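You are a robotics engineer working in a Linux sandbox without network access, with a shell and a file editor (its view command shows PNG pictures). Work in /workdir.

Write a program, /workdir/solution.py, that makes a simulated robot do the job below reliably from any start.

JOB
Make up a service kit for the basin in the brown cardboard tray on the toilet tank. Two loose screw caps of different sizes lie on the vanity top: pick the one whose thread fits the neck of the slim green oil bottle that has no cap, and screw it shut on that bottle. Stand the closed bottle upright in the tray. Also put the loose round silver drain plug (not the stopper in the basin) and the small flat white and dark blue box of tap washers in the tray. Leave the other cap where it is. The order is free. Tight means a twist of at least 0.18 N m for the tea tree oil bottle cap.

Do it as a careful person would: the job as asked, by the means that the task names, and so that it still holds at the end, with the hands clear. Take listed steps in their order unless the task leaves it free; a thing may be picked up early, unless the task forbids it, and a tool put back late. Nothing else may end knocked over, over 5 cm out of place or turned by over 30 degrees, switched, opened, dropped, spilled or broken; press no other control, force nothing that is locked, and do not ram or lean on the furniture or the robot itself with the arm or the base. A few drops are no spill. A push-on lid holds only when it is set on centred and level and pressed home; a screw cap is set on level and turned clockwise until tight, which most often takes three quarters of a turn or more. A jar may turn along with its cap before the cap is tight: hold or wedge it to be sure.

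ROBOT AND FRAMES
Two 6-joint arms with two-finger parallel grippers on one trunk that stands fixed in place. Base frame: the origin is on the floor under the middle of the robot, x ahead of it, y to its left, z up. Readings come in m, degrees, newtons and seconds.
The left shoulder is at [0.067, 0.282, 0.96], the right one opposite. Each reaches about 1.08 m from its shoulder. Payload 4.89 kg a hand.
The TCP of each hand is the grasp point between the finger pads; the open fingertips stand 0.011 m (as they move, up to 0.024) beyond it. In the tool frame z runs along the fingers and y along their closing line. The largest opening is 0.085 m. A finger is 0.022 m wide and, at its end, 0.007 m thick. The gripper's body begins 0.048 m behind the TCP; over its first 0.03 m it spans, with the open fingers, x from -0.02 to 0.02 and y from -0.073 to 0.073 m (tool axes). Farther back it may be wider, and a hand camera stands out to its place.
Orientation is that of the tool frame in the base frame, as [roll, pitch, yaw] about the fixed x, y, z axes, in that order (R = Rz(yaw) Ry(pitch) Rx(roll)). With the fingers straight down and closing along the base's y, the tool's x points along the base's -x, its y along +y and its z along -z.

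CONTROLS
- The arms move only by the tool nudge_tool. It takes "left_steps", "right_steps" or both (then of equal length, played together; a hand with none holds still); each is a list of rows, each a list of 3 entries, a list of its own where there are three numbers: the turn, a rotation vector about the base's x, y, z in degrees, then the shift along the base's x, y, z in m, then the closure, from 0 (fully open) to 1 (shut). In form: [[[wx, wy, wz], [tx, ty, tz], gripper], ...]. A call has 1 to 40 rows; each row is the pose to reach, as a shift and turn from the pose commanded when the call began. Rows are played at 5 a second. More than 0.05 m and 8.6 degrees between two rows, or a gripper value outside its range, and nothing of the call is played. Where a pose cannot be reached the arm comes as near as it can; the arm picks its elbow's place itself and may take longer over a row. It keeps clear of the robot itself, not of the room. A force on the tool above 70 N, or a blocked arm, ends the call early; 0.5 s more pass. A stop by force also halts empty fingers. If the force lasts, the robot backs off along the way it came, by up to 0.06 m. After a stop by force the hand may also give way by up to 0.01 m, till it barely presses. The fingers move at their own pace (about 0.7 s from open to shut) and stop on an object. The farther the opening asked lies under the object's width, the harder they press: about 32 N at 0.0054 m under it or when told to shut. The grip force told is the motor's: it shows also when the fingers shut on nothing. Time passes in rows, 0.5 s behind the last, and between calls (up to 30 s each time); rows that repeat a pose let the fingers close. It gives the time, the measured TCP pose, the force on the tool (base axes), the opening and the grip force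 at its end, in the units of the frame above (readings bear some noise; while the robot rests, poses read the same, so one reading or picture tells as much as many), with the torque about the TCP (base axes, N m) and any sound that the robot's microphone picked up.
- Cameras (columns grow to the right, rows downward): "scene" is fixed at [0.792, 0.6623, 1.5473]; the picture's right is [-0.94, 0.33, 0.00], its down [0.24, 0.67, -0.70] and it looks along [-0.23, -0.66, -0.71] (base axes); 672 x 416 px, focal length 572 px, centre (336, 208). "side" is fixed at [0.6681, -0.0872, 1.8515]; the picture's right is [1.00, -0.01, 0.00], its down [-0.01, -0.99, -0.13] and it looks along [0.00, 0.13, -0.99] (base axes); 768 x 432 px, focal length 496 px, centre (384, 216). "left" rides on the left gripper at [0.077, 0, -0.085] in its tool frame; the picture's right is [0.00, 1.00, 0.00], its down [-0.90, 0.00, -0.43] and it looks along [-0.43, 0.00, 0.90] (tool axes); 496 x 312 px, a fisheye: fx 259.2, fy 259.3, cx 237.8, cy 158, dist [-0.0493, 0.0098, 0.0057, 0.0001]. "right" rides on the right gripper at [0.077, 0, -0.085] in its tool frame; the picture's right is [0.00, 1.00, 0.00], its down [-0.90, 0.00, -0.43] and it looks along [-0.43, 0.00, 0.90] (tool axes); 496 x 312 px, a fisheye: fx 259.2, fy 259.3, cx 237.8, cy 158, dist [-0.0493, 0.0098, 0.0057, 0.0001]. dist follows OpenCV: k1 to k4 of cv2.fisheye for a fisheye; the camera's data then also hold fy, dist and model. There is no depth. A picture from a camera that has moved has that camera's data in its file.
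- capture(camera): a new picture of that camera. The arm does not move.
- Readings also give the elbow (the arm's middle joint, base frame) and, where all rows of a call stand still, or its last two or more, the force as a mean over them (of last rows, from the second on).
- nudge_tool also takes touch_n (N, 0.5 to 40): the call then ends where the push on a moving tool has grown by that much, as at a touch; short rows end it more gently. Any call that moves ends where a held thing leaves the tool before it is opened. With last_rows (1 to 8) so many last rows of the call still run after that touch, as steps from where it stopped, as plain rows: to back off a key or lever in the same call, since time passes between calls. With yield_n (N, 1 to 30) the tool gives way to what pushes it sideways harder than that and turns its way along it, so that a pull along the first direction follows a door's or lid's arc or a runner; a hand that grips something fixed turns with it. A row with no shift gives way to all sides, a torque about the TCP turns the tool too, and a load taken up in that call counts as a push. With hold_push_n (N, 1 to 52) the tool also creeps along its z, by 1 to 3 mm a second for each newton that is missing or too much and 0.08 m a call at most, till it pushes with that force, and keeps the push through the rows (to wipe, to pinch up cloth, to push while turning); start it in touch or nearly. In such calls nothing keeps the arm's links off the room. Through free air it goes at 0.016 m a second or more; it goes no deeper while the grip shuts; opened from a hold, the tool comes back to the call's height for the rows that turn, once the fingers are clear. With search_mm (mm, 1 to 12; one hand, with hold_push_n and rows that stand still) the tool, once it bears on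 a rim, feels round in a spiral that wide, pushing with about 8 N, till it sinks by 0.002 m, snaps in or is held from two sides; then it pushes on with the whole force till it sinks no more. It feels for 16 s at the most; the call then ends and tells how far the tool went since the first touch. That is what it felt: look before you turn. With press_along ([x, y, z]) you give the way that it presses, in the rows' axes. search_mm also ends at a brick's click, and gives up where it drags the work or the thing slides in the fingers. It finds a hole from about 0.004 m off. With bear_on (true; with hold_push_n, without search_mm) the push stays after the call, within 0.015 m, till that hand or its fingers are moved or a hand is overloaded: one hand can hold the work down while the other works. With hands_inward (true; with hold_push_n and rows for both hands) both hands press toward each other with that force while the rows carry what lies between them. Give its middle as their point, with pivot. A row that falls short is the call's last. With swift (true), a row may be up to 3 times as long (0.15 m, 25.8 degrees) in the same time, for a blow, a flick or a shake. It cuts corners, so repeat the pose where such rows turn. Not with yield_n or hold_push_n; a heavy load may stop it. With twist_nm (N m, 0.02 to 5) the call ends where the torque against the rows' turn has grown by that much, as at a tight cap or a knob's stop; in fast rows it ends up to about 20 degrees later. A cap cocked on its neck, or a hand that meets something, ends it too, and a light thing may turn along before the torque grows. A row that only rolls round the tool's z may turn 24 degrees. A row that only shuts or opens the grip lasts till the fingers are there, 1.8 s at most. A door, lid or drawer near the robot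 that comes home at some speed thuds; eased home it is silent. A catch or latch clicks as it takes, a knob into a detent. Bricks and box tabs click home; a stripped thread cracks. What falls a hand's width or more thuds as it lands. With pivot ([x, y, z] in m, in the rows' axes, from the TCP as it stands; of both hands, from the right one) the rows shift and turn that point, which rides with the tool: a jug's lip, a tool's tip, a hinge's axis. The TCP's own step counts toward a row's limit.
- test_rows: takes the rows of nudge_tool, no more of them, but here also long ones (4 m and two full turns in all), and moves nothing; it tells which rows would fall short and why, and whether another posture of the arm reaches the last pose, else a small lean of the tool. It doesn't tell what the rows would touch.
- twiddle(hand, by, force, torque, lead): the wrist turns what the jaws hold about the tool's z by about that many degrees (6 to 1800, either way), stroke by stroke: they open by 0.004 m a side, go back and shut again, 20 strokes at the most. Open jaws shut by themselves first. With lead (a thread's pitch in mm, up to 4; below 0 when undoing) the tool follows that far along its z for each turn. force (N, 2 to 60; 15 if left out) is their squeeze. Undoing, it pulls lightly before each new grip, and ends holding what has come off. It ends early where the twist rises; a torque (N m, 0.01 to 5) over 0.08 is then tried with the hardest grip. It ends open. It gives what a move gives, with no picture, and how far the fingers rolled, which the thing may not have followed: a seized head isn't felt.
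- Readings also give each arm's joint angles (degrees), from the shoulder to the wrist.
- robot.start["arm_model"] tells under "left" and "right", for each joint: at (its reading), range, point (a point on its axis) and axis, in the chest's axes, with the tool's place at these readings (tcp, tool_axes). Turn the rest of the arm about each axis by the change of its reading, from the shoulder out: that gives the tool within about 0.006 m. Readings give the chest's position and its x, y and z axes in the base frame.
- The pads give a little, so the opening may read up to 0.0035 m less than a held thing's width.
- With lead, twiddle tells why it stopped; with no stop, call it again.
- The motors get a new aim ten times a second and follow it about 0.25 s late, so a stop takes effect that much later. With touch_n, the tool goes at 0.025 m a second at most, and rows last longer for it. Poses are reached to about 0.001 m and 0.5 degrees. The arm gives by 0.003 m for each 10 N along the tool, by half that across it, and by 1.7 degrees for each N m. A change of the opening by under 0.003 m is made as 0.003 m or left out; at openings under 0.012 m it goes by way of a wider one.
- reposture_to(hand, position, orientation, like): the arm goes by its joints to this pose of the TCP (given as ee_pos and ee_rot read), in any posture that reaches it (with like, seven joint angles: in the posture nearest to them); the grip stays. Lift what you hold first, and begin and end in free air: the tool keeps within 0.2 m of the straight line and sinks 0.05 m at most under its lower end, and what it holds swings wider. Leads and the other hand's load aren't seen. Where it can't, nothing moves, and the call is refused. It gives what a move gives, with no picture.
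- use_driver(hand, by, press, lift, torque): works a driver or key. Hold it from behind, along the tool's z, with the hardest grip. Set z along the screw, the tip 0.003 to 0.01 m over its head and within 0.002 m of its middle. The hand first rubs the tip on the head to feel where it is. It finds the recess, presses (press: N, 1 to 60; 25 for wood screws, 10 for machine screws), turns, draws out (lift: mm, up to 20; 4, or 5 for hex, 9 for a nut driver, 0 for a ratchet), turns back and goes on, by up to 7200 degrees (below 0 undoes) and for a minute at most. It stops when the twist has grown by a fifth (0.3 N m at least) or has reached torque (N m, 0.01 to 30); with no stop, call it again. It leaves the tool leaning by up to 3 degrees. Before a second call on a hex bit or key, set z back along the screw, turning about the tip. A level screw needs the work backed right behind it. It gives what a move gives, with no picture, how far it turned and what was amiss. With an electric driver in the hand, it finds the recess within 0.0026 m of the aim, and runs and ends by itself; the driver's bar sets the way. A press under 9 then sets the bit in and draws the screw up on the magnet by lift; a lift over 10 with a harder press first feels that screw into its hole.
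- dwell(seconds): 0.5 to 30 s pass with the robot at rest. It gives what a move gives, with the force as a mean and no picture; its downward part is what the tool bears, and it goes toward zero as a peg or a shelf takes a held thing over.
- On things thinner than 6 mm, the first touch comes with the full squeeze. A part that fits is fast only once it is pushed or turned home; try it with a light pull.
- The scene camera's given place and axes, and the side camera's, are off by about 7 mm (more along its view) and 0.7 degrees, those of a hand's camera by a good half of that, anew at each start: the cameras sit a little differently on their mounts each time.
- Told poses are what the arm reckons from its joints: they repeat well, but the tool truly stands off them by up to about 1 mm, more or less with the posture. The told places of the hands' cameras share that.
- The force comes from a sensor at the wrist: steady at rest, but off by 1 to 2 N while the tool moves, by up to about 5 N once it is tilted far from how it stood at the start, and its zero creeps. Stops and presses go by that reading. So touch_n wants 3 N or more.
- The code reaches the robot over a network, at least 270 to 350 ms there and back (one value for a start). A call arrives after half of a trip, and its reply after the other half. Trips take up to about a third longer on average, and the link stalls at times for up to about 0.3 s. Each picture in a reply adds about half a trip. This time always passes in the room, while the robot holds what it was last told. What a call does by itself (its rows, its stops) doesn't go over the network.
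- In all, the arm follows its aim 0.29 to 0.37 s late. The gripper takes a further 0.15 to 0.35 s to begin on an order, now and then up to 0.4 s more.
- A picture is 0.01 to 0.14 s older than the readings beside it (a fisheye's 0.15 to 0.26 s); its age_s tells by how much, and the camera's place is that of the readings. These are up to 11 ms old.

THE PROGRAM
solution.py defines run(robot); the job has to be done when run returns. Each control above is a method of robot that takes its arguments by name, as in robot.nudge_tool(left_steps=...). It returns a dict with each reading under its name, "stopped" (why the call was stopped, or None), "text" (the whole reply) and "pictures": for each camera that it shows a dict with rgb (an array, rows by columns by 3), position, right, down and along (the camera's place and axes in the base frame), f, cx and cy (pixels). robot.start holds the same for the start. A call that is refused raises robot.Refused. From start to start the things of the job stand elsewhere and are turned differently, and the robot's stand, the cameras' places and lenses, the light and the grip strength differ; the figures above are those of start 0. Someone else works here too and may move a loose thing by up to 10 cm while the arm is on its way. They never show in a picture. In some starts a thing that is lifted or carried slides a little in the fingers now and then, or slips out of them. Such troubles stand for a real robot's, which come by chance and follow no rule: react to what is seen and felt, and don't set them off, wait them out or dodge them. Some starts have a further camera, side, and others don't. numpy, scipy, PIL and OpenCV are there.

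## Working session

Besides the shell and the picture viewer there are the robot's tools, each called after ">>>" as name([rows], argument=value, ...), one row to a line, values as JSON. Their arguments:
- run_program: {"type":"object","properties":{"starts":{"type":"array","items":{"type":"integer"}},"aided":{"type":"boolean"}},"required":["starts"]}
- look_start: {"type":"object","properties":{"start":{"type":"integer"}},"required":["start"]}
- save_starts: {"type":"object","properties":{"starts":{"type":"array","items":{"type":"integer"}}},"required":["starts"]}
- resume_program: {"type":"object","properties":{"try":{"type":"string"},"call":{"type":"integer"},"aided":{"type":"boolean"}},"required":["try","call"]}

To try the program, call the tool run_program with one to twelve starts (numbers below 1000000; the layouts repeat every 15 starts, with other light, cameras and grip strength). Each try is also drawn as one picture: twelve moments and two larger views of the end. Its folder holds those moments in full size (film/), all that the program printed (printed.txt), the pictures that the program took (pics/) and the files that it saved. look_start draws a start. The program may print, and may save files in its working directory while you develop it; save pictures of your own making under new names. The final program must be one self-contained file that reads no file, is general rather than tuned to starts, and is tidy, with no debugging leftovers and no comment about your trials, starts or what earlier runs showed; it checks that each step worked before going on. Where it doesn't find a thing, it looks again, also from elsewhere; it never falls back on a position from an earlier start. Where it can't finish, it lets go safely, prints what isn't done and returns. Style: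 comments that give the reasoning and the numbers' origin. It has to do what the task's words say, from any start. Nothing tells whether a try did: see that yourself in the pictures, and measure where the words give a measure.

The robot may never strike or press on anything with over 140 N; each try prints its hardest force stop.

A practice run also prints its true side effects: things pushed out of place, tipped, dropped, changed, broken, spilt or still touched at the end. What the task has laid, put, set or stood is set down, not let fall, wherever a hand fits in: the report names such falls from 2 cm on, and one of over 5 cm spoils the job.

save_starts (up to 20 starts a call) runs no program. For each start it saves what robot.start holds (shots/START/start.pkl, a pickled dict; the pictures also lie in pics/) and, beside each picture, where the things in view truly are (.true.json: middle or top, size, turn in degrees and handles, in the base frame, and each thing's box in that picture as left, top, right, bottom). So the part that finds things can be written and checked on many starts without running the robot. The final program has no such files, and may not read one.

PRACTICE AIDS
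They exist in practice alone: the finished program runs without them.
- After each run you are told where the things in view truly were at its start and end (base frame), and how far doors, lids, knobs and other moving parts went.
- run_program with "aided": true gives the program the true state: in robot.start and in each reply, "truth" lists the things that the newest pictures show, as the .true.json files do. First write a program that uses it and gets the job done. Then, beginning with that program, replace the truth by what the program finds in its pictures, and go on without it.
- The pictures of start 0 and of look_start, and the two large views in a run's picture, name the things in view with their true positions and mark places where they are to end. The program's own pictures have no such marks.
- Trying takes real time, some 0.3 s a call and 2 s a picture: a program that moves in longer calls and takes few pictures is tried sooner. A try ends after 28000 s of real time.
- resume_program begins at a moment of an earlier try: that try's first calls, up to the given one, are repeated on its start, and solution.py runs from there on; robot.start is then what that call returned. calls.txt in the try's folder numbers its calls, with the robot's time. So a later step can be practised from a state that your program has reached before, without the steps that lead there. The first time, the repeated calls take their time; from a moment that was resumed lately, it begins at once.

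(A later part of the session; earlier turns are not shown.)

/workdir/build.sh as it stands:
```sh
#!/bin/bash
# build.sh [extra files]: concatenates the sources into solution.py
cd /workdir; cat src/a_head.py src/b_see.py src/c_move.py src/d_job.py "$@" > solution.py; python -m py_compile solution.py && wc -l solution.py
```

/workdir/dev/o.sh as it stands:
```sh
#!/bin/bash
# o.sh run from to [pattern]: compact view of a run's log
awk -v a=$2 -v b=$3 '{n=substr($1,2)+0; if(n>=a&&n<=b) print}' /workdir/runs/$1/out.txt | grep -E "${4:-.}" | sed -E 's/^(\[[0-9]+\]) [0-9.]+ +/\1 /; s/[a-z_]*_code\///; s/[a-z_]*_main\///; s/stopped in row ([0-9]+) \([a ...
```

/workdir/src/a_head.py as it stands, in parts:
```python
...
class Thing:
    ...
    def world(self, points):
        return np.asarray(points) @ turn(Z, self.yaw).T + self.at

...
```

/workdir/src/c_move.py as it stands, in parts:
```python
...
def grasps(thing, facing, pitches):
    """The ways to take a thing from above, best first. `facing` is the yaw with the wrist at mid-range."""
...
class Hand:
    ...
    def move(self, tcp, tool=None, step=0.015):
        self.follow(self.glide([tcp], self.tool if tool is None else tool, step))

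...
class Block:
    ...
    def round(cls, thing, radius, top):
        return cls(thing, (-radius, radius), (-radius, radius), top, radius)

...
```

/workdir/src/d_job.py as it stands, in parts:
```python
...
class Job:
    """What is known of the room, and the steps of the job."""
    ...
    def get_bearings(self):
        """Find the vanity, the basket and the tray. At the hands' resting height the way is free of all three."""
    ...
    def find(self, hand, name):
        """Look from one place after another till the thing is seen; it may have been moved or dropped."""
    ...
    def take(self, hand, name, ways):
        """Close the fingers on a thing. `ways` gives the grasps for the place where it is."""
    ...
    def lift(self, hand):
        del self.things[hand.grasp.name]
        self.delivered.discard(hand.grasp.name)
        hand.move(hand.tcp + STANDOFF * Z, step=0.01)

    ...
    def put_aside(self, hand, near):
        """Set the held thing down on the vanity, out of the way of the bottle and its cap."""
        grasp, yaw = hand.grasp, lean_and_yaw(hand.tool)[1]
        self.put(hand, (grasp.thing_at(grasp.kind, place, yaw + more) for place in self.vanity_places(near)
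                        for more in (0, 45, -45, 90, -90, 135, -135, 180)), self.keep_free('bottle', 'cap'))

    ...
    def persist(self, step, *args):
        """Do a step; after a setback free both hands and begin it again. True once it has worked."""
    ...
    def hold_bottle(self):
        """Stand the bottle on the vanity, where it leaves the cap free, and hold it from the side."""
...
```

View /workdir/runs/017_start4/film.png

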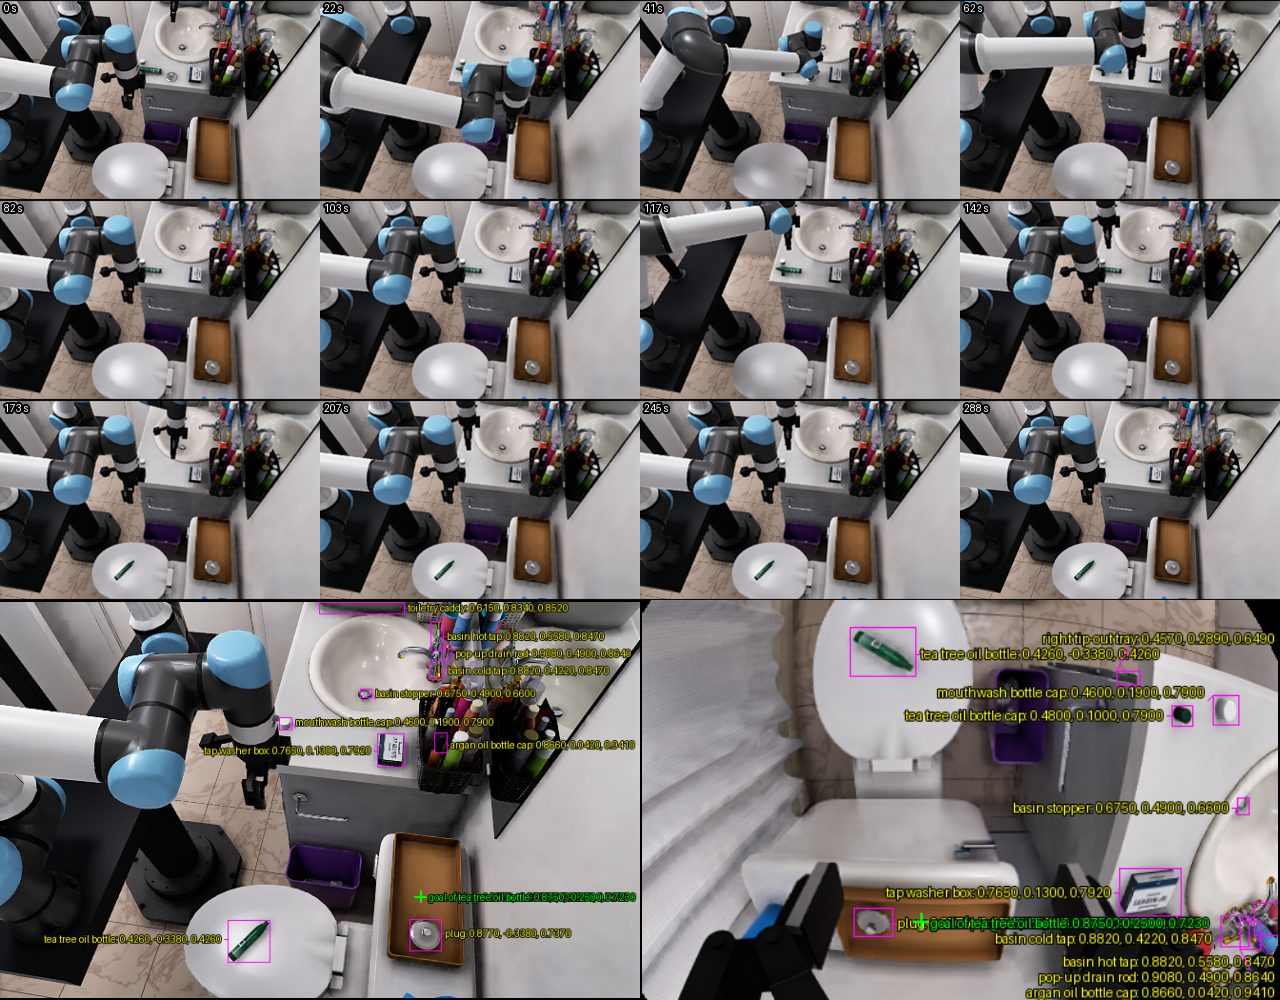

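```bash
cd /workdir && cat dev/hist.py && cat > dev/exp2.py <<'EOF'

def experiment(robot):
    job = Job(robot); hand = job.left
    job.get_bearings()
    def rel():
        t = robot.T['bot']; return np.round(1000 * (t['centre'] - hand.tcp) @ hand.tool, 1), t['tilt']
    def shuttle(n, label):
        last = rel(); t0 = hand.readings['time_s']; print(label, 'begin', t0, last, hand.width); p = hand.tcp
        for k in range(n):
            try: hand.move(p + 0.03 * X * (1 - k % 2), step=0.01)
            except Setback as e:
                print(label, 'LOST after', round(hand.readings['time_s'] - t0, 1), rel()); raise
            now = rel()
            if np.abs(now[0] - last[0]).max() > 1.6 or abs(now[1] - last[1]) > 1:
                print(label, 'slide after', round(hand.readings['time_s'] - t0, 1), last, '->', now, hand.width)
            last = now
    def upright():
        job.hold_bottle(); job.things.pop('bottle'); hand.move(hand.tcp + 0.05 * Z, step=0.01); shuttle(16, 'upright')
        job.put_aside(hand, hand.tcp)
    def lying():
        job.find(hand, 'bottle')
        job.take(hand, 'bottle', lambda thing: grasps(thing, 0, (10, 25, 45))); job.lift(hand); shuttle(16, 'lying')
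        job.put_aside(hand, job.vanity.world((0.2, 0.11, 0)))
    job.persist(lying); job.persist(lying)
    job.persist(upright); job.persist(upright)
EOF
./build.sh dev/tail.py dev/exp2.py
```

```text
import pickle,sys,numpy as np
from scipy.spatial.transform import Rotation as Rot
H=pickle.load(open(sys.argv[1]+'/hist.pkl','rb'))
lo,hi=(int(sys.argv[2]),int(sys.argv[3])) if len(sys.argv)>2 else (0,9999)
last={}; rd=None
for i,(n,T,r) in enumerate(H):
    if 'left_ee_pos' in r: rd=r
    out=[]
    for k,t in T.items():
        if 'centre' not in t: continue
        c=np.array(t['centre']); s=None
        for h in('left','right'):
            p=np.array(rd[h+'_ee_pos']); R=Rot.from_euler('xyz',rd[h+'_ee_rot'],degrees=True).as_matrix()
            l=R.T@(c-p)
            if abs(l[1])<0.006 and abs(l[0])<0.04 and abs(l[2])<0.12 and rd[h+'_grip_force']>5: s=(h[0],l)
        s=s or ('w',c)
        if k not in last or last[k][0]!=s[0] or np.abs(last[k][1]-s[1]).max()>0.0017:
            if k in last: out.append(f"{k}:{s[0]}{np.round(s[1]*1000).astype(int).tolist()} y{t['yaw']:.0f} t{t.get('tilt')}")
            last[k]=s
    st=r.get('stopped')
    if st and 'as much as was asked' in st: st='touch'
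    if (out or st) and lo<=i<=hi: print(i,n[:5],rd['time_s'],'R',rd['right_ee_pos'],rd['right_gripper_width'],'L',rd['left_gripper_width'],*out,(st or '')[:150])
1384 solution.py
```

>>> run_program(starts=[4,7,10], aided=true)

```text
start 4: the program ran to its end; ended at 287 s after 171 calls; force stops 0; side effects: none; picture: runs/018_start4/film.png
truly, at the start (base frame, m): tea tree oil bottle middle [0.508, 0.13, 0.794], turned -90.0 degrees; plug middle [0.636, 0.107, 0.793], turned -164.0 degrees; bulb tray top [0.875, -0.25, 0.723], turned -90.0 degrees; tap washer box middle [0.765, 0.13, 0.792], turned -90.0 degrees; mouthwash bottle cap middle [0.46, 0.19, 0.79], turned -90.0 degrees; nail remover bottle cap middle [0.856, 0.131, 0.906], turned -90.0 degrees; soap dispenser pump middle [0.919, 0.308, 0.925], slid to -0.0 (shut 0.0, open 0.014); body mist can cap middle [0.926, 0.205, 1.011], turned -110.0 degrees; body mist can button middle [0.926, 0.205, 1.011], slid to -0.0 (shut 0.0, open 0.003); face wash tube middle [0.863, 0.192, 0.869], turned -98.0 degrees; serum bottle cap middle [0.887, 0.128, 0.947], turned -90.0 degrees; body mist can cap middle [0.928, 0.162, 1.006], turned -110.0 degrees; body mist can button middle [0.928, 0.162, 1.009], slid to -0.0 (shut 0.0, open 0.003); tea tree oil bottle cap middle [0.48, 0.1, 0.79], turned -90.0 degrees; basin cold tap middle [0.882, 0.422, 0.847], turned to 0.0 degrees (shut 0.0, open 80.0); nail remover bottle middle [0.856, 0.131, 0.847], turned -90.0 degrees
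truly, at the end (base frame, m): tea tree oil bottle middle [0.557, 0.188, 0.852], turned 20.0 degrees; plug middle [0.636, 0.107, 0.793], turned -164.0 degrees; bulb tray top [0.875, -0.25, 0.723], turned -90.0 degrees; tap washer box middle [0.765, 0.13, 0.792], turned -90.0 degrees; mouthwash bottle cap middle [0.46, 0.19, 0.79], turned -90.0 degrees; tea tree oil bottle cap middle [0.48, 0.1, 0.79], turned -90.0 degrees; face wash tube middle [0.863, 0.192, 0.869], turned -98.0 degrees; nail remover bottle cap middle [0.856, 0.131, 0.906], turned -90.0 degrees; nail remover bottle middle [0.856, 0.131, 0.847], turned -90.0 degrees; right tip-out tray middle [0.457, 0.289, 0.649], turned to -0.0 degrees (shut 0.0, open 42.0); face wash tube flip lid middle [0.863, 0.192, 0.787], turned to -0.0 degrees (shut 0.0, open 150.0); serum bottle cap middle [0.887, 0.128, 0.947], turned -90.0 degrees; serum bottle middle [0.887, 0.128, 0.87], turned -90.0 degrees; soap dispenser pump middle [0.919, 0.308, 0.925], slid to -0.0 (shut 0.0, open 0.014); body mist can middle [0.926, 0.205, 0.893], turned -110.0 degrees; argan oil bottle cap middle [0.866, 0.042, 0.941], turned -90.0 degrees
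truly, parts that move: soap dispenser pump slides from 0 (shut) to 14 (open) mm: -0 at the start, -0 to -0 on the way, -0 at the end; body mist can button slides from 0 (shut) to 3 (open) mm: -0 at the start, -0 to -0 on the way, -0 at the end; basin cold tap turns from 0 (shut) to 80 (open) degrees: 0 at the start, 0 to 0 on the way, 0 at the end; right tip-out tray turns from 0 (shut) to 42 (open) degrees: -0 at the start, -0 to -0 on the way, -0 at the end; flush lever turns from 0 (shut) to 35 (open) degrees: -0 at the start, -0 to -0 on the way, -0 at the end; basin stopper slides from 0 (shut) to 10 (open) mm: 0 at the start, 0 to 0 on the way, 0 at the end; face wash tube flip lid turns from 0 (shut) to 150 (open) degrees: -0 at the start, -0 to -0 on the way, -0 at the end
[24] lying begin 45.2 (array([12.6,  0.1, 12.3]), 90) 0.0279
[59] lying begin 103.8 (array([24.1, -0.4, 10.3]), 90) 0.0268
[111] upright begin 190.7 (array([ 1.2,  0.4, 13.2]), 0) 0.0268
[121] upright slide after 16.0 (array([ 0.9, -0.3, 12.5]), 0) -> (array([-2.8, -0.1, 13.2]), 0) 0.0268
[146] upright begin 249.2 (array([-1.8,  0.2, 13.1]), 0) 0.0268
[147] upright slide after 1.8 (array([-1.8,  0.2, 13.1]), 0) -> (array([-47.5,   1.8,  23.3]), 4) 0.0253

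start 7: the program ran to its end; ended at 308 s after 177 calls; force stops 0; side effects: none; picture: runs/018_start7/film.png
truly, at the start (base frame, m): tea tree oil bottle middle [0.508, 0.18, 0.794], turned -90.0 degrees; plug middle [0.577, 0.253, 0.793], turned -75.0 degrees; bulb tray top [0.875, -0.2, 0.723], turned -90.0 degrees; tap washer box middle [0.765, 0.18, 0.792], turned -90.0 degrees; mouthwash bottle cap middle [0.46, 0.24, 0.79], turned -90.0 degrees; tea tree oil bottle cap middle [0.48, 0.15, 0.79], turned -90.0 degrees; nail remover bottle cap middle [0.856, 0.181, 0.906], turned -90.0 degrees; face wash tube middle [0.863, 0.242, 0.869], turned -98.0 degrees; soap dispenser pump middle [0.919, 0.358, 0.925], slid to -0.0 (shut 0.0, open 0.014); serum bottle cap middle [0.887, 0.178, 0.947], turned -90.0 degrees; nail remover bottle middle [0.856, 0.181, 0.847], turned -90.0 degrees; body mist can cap middle [0.926, 0.255, 1.011], turned -110.0 degrees; basin cold tap middle [0.882, 0.472, 0.847], turned to 0.0 degrees (shut 0.0, open 80.0); body mist can middle [0.926, 0.255, 0.893], turned -110.0 degrees; serum bottle middle [0.887, 0.178, 0.87], turned -90.0 degrees; body mist can button middle [0.928, 0.212, 1.009], slid to -0.0 (shut 0.0, open 0.003)
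truly, at the end (base frame, m): tea tree oil bottle middle [0.642, 0.18, 0.852], turned -147.0 degrees; plug middle [0.577, 0.253, 0.793], turned -75.0 degrees; bulb tray top [0.875, -0.2, 0.723], turned -90.0 degrees; tap washer box middle [0.765, 0.18, 0.792], turned -90.0 degrees; tea tree oil bottle cap middle [0.48, 0.15, 0.79], turned -90.0 degrees; nail remover bottle cap middle [0.856, 0.181, 0.906], turned -90.0 degrees; argan oil bottle cap middle [0.866, 0.092, 0.941], turned -90.0 degrees; mouthwash bottle cap middle [0.46, 0.24, 0.79], turned -90.0 degrees; nail remover bottle middle [0.856, 0.181, 0.847], turned -90.0 degrees; argan oil bottle middle [0.866, 0.092, 0.872], turned -90.0 degrees; serum bottle cap middle [0.887, 0.178, 0.947], turned -90.0 degrees; face wash tube middle [0.863, 0.242, 0.869], turned -98.0 degrees; aloe gel bottle cap middle [0.902, 0.081, 0.967], turned -90.0 degrees; serum bottle middle [0.887, 0.178, 0.87], turned -90.0 degrees; aloe gel bottle middle [0.902, 0.081, 0.88], turned -90.0 degrees; toiletry basket middle [0.899, 0.171, 0.839], turned -88.0 degrees
truly, parts that move: soap dispenser pump slides from 0 (shut) to 14 (open) mm: -0 at the start, -0 to -0 on the way, -0 at the end; basin cold tap turns from 0 (shut) to 80 (open) degrees: 0 at the start, 0 to 0 on the way, 0 at the end; body mist can button slides from 0 (shut) to 3 (open) mm: -0 at the start, -0 to -0 on the way, -0 at the end; right tip-out tray turns from 0 (shut) to 42 (open) degrees: -0 at the start, -0 to -0 on the way, -0 at the end; basin stopper slides from 0 (shut) to 10 (open) mm: 0 at the start, 0 to 0 on the way, 0 at the end; flush lever turns from 0 (shut) to 35 (open) degrees: -0 at the start, -0 to -0 on the way, -0 at the end
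e left hand fell short.
[121] While letting go: the left hand fell short.
[122] While letting go: the left hand fell short.
[124] Setback: row 1 steps farther than a row can; nothing moved.
[125] While letting go: the left hand fell short.
[126] While letting go: the left hand fell short.
[127] While letting go: the left hand fell short.
[129] Setback: row 1 steps farther than a row can; nothing moved.
[130] While letting go: the left hand fell short.
[131] While letting go: the left hand fell short.
[132] While letting go: the left hand fell short.
[134] Setback: row 1 steps farther than a row can; nothing moved.
[135] While letting go: the left hand fell short.
[136] While letting go: the left hand fell short.
[137] While letting go: the left hand fell short.
[139] Setback: row 1 steps farther than a row can; nothing moved.
[140] While letting go: the left hand fell short.
[141] While letting go: the left hand fell short.
[142] While letting go: the left hand fell short.
[144] Setback: row 1 steps farther than a row can; nothing moved.
[145] While letting go: the left hand fell short.
[146] While letting go: the left hand fell short.
[147] While letting go: the left hand fell short.
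[149] Setback: row 1 steps farther than a row can; nothing moved.
[150] While letting go: the left hand fell short.
[151] While letting go: the left hand fell short.
[152] While letting go: the left hand fell short.
[154] Setback: row 1 steps farther than a row can; nothing moved.
[155] While letting go: the left hand fell short.
[156] While letting go: the left hand fell short.
[157] While letting go: the left hand fell short.
[159] Setback: row 1 steps farther than a row can; nothing moved.
[160] While letting go: the left hand fell short.
[161] While letting go: the left hand fell short.
[162] While letting go: the left hand fell short.
[164] Setback: row 1 steps farther than a row can; nothing moved.
[165] While letting go: the left hand fell short.
[166] While letting go: the left hand fell short.
[167] While letting go: the left hand fell short.
[169] Setback: row 1 steps farther than a row can; nothing moved.
[170] While letting go: the left hand fell short.
[171] While letting go: the left hand fell short.
[172] While letting go: the left hand fell short.
[174] Setback: row 1 steps farther than a row can; nothing moved.
[175] While letting go: the left hand fell short.
[176] While letting go: the left hand fell short.
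[177] While letting go: the left hand fell short.

start 10: the program ran to its end; ended at 291 s after 172 calls; force stops 0; side effects: none; picture: runs/018_start10/film.png
truly, at the start (base frame, m): tea tree oil bottle middle [0.508, 0.23, 0.794], turned -90.0 degrees; plug middle [0.661, 0.257, 0.793], turned -156.0 degrees; bulb tray top [0.875, -0.15, 0.723], turned -90.0 degrees; tap washer box middle [0.765, 0.23, 0.792], turned -90.0 degrees; mouthwash bottle cap middle [0.46, 0.29, 0.79], turned -90.0 degrees; soap dispenser pump middle [0.919, 0.408, 0.925], slid to -0.0 (shut 0.0, open 0.014); basin cold tap middle [0.882, 0.522, 0.847], turned to 0.0 degrees (shut 0.0, open 80.0); body mist can cap middle [0.926, 0.305, 1.011], turned -110.0 degrees; body mist can button middle [0.926, 0.305, 1.011], slid to -0.0 (shut 0.0, open 0.003); tea tree oil bottle cap middle [0.48, 0.2, 0.79], turned -90.0 degrees; face wash tube middle [0.863, 0.292, 0.869], turned -98.0 degrees; nail remover bottle cap middle [0.856, 0.231, 0.906], turned -90.0 degrees; serum bottle cap middle [0.887, 0.228, 0.947], turned -90.0 degrees; body mist can cap middle [0.928, 0.262, 1.006], turned -110.0 degrees; body mist can button middle [0.928, 0.262, 1.009], slid to -0.0 (shut 0.0, open 0.003); pop-up drain rod middle [0.908, 0.59, 0.864], slid to -0.0 (shut 0.0, open 0.03)
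truly, at the end (base frame, m): tea tree oil bottle middle [0.561, 0.308, 0.852], turned -47.0 degrees; plug middle [0.661, 0.257, 0.793], turned -156.0 degrees; bulb tray top [0.875, -0.15, 0.723], turned -90.0 degrees; tap washer box middle [0.765, 0.23, 0.792], turned -90.0 degrees; mouthwash bottle cap middle [0.46, 0.29, 0.79], turned -90.0 degrees; tea tree oil bottle cap middle [0.48, 0.2, 0.79], turned -90.0 degrees; right tip-out tray middle [0.457, 0.389, 0.649], turned to -0.0 degrees (shut 0.0, open 42.0); face wash tube middle [0.863, 0.292, 0.869], turned -98.0 degrees; nail remover bottle middle [0.856, 0.231, 0.847], turned -90.0 degrees; nail remover bottle cap middle [0.856, 0.231, 0.906], turned -90.0 degrees; basin stopper middle [0.675, 0.59, 0.66], slid to 0.0 (shut 0.0, open 0.01); serum bottle middle [0.887, 0.228, 0.87], turned -90.0 degrees; basin cold tap middle [0.882, 0.522, 0.847], turned to 0.0 degrees (shut 0.0, open 80.0); soap dispenser middle [0.922, 0.398, 0.841], turned -160.0 degrees; serum bottle cap middle [0.887, 0.228, 0.947], turned -90.0 degrees; soap dispenser pump middle [0.919, 0.408, 0.925], slid to -0.0 (shut 0.0, open 0.014)
truly, parts that move: soap dispenser pump slides from 0 (shut) to 14 (open) mm: -0 at the start, -0 to -0 on the way, -0 at the end; basin cold tap turns from 0 (shut) to 80 (open) degrees: 0 at the start, 0 to 0 on the way, 0 at the end; body mist can button slides from 0 (shut) to 3 (open) mm: -0 at the start, -0 to -0 on the way, -0 at the end; pop-up drain rod slides from 0 (shut) to 30 (open) mm: -0 at the start, -0 to -0 on the way, -0 at the end; right tip-out tray turns from 0 (shut) to 42 (open) degrees: -0 at the start, -0 to -0 on the way, -0 at the end; basin stopper slides from 0 (shut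) to 10 (open) mm: 0 at the start, 0 to 0 on the way, 0 at the end; flush lever turns from 0 (shut) to 35 (open) degrees: -0 at the start, -0 to -0 on the way, -0 at the end
[26] lying begin 47.4 (array([13.8, -0.3, 11.6]), 90) 0.0275
[61] lying begin 106.3 (array([ 3.9, -0. , 13.4]), 90) 0.0272
[113] upright begin 191.5 (array([ 0.9,  0.2, 14.5]), 0) 0.0275
[148] upright begin 251.9 (array([ 1.4, -0.3, 13. ]), 0) 0.0275
```

```bash
cd /workdir; grep -v "fell short\|steps farther" runs/018_start7/printed.txt | head -20; W=220 dev/o.sh 018_start7 86 124 | grep -v "spot .*None\|pic#"; python dev/hist.py runs/018_start7 | head -20
```

```text
[24] lying begin 46.7 (array([13. ,  0.1, 11.5]), 90) 0.0276
[60] lying begin 117.8 (array([ 1.4, -0.2, 13.4]), 90) 0.0276
[108] Setback: there is no room for the left hand.
[86] l iment/upright/hold_bottle/find n23  p[0.5221,0.1574,1.0202] r[-179.7,0.3,-170.3] w0.0851 F[-0.5,0.7,-0.2] Tz0.02 j24.6 
[87] spot lying bottle: lying bottle [0.6465,0.1756,0.78] 45 q[0.86,1.0] err[1.5,-0.4]
[87] spot box: box [0.767,0.1796,0.78] -0 q[1.0,1.0] err[2.0,-0.4]
[87] spot plug: plug [0.5773,0.2534,0.78] 0 q[0.94,1.0] err[0.3,0.4]
[87] spot wide cap: wide cap [0.4597,0.2404,0.78] -0 q[1.0,1.0] err[-0.3,0.4]
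[87] spot cap: cap [0.48,0.15,0.78] -0 q[1.0,1.0] err[0.0,0.0]
[88] l ight/hold_bottle/take/set_jaws n1  p[0.5223,0.1575,1.0202] r[-179.7,0.2,-170.4] w0.0464 F[-0.1,0.4,0.0] Tz0.02 j24.5 
[90] l ight/hold_bottle/take/approach n23  p[0.6541,0.183,0.8519] r[179.9,9.9,45.0] w0.046 F[-0.4,0.1,0.5] Tz0.05 j-128.8 
[91] spot lying bottle: lying bottle [0.6441,0.1736,0.78] 45 q[0.85,1.0] err[-0.9,-2.4]
[92] l iment/upright/hold_bottle/take n1  p[0.6505,0.1803,0.8432] r[179.9,9.9,44.5] w0.046 F[0.4,0.3,1.2] Tz0.02 j-128.9 
[93] l /upright/hold_bottle/take/feel n8 ['touch_n'] p[0.6455,0.1751,0.8068] r[179.9,9.9,44.5] w0.046 F[-0.9,0.6,0.5] Tz0.07 j-128.4 
[94] refine lying bottle d[0.5,0.0] yaw44.5 q[0.63,1.0] err[-0.4,-2.4]
[95] l ight/hold_bottle/take/set_jaws n1  p[0.6455,0.1749,0.8069] r[179.9,9.9,44.5] w0.0276 F[-0.5,0.9,0.9] Tz0.08 j-128.4 
[96] l iment/upright/hold_bottle/lift n5  p[0.6455,0.1749,0.8523] r[179.9,9.9,44.5] w0.0276 F[0.0,0.1,-1.0] Tz0.03 j-128.4 
[97] test left hand would fall short: row 12,13,14 (row 12: joint 6 at its end (1 is at the shoulder); short by 0.019 m and 121.0 degrees; another posture of the arm re
[98] test left hand would fall short: row 12,13,14 (row 12: joint 6 at its end (1 is at the shoulder); short by 0.018 m and 119.0 degrees; another posture of the arm re
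[99] test left hand would fall short: row 12,13,14 (row 12: joint 6 at its end (1 is at the shoulder); short by 0.018 m and 116.0 degrees; another posture of the arm re
[101] l right/hold_bottle/put/approach n16  p[0.6359,0.1649,0.925] r[-178.9,-79.9,63.9] w0.0276 F[-1.5,3.4,-5.4] Tz-0.49 j-50.9 
[102] held bottle q0.66 mid[1.4,0.0,9.2] was[0.0,0.0,14.1] swing1.6 true mid[2.3,-0.5,12.9] tilt0
[103] l riment/upright/hold_bottle/put n1  p[0.6383,0.1702,0.9247] r[179.7,-78.4,65.4] w0.0276 F[-1.6,2.5,-5.7] Tz-0.44 j-56.1 
[104] l t/upright/hold_bottle/put/feel n25 ['touch_n'] p[0.6384,0.1693,0.8529] r[179.5,-78.5,65.6] w0.0276 F[-1.1,3.4,-3.4] Tz-0.48 j-55.7 STOP17 touch
[105] l ld_bottle/put/release/set_jaws n1  p[0.6373,0.1691,0.853] r[179.4,-78.5,65.6] w0.0464 F[-1.3,2.9,-4.1] Tz-0.43 j-55.5 
[106] l pright/hold_bottle/put/release n4  p[0.6184,0.1298,0.8626] r[179.5,-78.5,65.6] w0.0464 F[-1.3,2.5,-5.1] Tz-0.4 j-44.5 
[107] spot lying bottle: bottle [0.6413,0.1778,0.78] -0 q[0.78,1.0] err[-0.7,-2.2]
[108] test left hand would fall short: row 14 (row 14: the arm would meet the robot's body; short by 0.023 m and 184.0 degrees; another posture of the arm reaches the last
[108] PRINT Setback: there is no room for the left hand.
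[109] l experiment/let_go/rest/travel n24  p[0.6191,0.1296,0.9549] r[144.5,-58.7,105.1] w0.0464 F[-1.2,2.6,-3.6] Tz-0.37 j-47.7 
[110] PRINT While letting go: row 1 steps farther than a row can; nothing moved.
[111] l experiment/let_go/rest/travel n23  p[0.6192,0.1296,0.955] r[144.5,-58.8,105.1] w0.0464 F[-1.0,2.6,-3.6] Tz-0.34 j-47.6 
[111] PRINT While letting go: the left hand fell short.
[112] l experiment/let_go/rest/travel n23  p[0.6192,0.1296,0.955] r[144.5,-58.8,105.1] w0.0464 F[-0.9,2.7,-3.7] Tz-0.34 j-47.6 
[112] PRINT While letting go: the left hand fell short.
[113] l iment/upright/hold_bottle/find n24  p[0.6192,0.1296,0.955] r[144.5,-58.8,105.1] w0.0851 F[-1.1,2.6,-3.9] Tz-0.36 j-47.6 
[114] PRINT Setback: row 1 steps farther than a row can; nothing moved.
[115] l experiment/let_go/rest/travel n23  p[0.6192,0.1296,0.955] r[144.5,-58.8,105.1] w0.0851 F[-1.1,2.7,-3.8] Tz-0.35 j-47.6 
[115] PRINT While letting go: the left hand fell short.
[116] l experiment/let_go/rest/travel n23  p[0.6192,0.1296,0.955] r[144.5,-58.8,105.1] w0.0851 F[-1.1,2.5,-3.7] Tz-0.35 j-47.6 
[116] PRINT While letting go: the left hand fell short.
[117] l experiment/let_go/rest/travel n23  p[0.6192,0.1296,0.955] r[144.5,-58.8,105.1] w0.0851 F[-1.0,2.6,-3.8] Tz-0.34 j-47.6 
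[117] PRINT While letting go: the left hand fell short.
[118] l iment/upright/hold_bottle/find n24  p[0.6192,0.1296,0.955] r[144.5,-58.8,105.1] w0.0851 F[-1.0,2.8,-3.5] Tz-0.36 j-47.6 
[119] PRINT Setback: row 1 steps farther than a row can; nothing moved.
[120] l experiment/let_go/rest/travel n23  p[0.6192,0.1296,0.955] r[144.5,-58.8,105.1] w0.0851 F[-1.0,2.5,-3.7] Tz-0.34 j-47.6 
[120] PRINT While letting go: the left hand fell short.
[121] l experiment/let_go/rest/travel n23  p[0.6192,0.1296,0.955] r[144.5,-58.8,105.1] w0.0851 F[-1.1,2.8,-4.0] Tz-0.36 j-47.6 
[121] PRINT While letting go: the left hand fell short.
[122] l experiment/let_go/rest/travel n23  p[0.6192,0.1296,0.955] r[144.5,-58.8,105.1] w0.0851 F[-1.1,2.7,-3.6] Tz-0.36 j-47.6 
[122] PRINT While letting go: the left hand fell short.
[123] l iment/upright/hold_bottle/find n24  p[0.6192,0.1296,0.955] r[144.5,-58.8,105.1] w0.0851 F[-1.1,2.8,-3.6] Tz-0.37 j-47.6 
[124] PRINT Setback: row 1 steps farther than a row can; nothing moved.
23 nudge 44.7 R [0.5201, -0.1996, 1.0493] 0.0851 L 0.0276 bot:l[13, 0, 11] y-90 t90 
45 nudge 87.1 R [0.5201, -0.1996, 1.0493] 0.0851 L 0.0276 touch
46 nudge 88.7 R [0.5202, -0.1995, 1.0493] 0.0851 L 0.0276 touch
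47 nudge 90.5 R [0.5201, -0.1995, 1.0493] 0.0851 L 0.0464 bot:w[648, 172, 794] y135 t90 
48 nudge 92.3 R [0.5201, -0.1995, 1.0493] 0.0851 L 0.0464 bot:w[646, 174, 794] y135 t90 
59 nudge 115.7 R [0.5201, -0.1995, 1.0493] 0.0851 L 0.0276 bot:l[1, -1, 13] y135 t90 
81 nudge 153.8 R [0.5201, -0.1996, 1.0493] 0.0851 L 0.0276 touch
82 nudge 155.3 R [0.5202, -0.1996, 1.0493] 0.0851 L 0.0276 touch
83 nudge 157.1 R [0.5201, -0.1995, 1.0493] 0.0851 L 0.046 bot:w[645, 176, 794] y135 t90 
95 nudge 182.3 R [0.5201, -0.1995, 1.0493] 0.0851 L 0.0276 bot:l[3, -1, 13] y135 t90 
104 nudge 199.6 R [0.5201, -0.1996, 1.0493] 0.0851 L 0.0276 touch
105 nudge 201.7 R [0.5201, -0.1995, 1.0493] 0.0851 L 0.0464 bot:w[642, 180, 852] y-147 t0 
```

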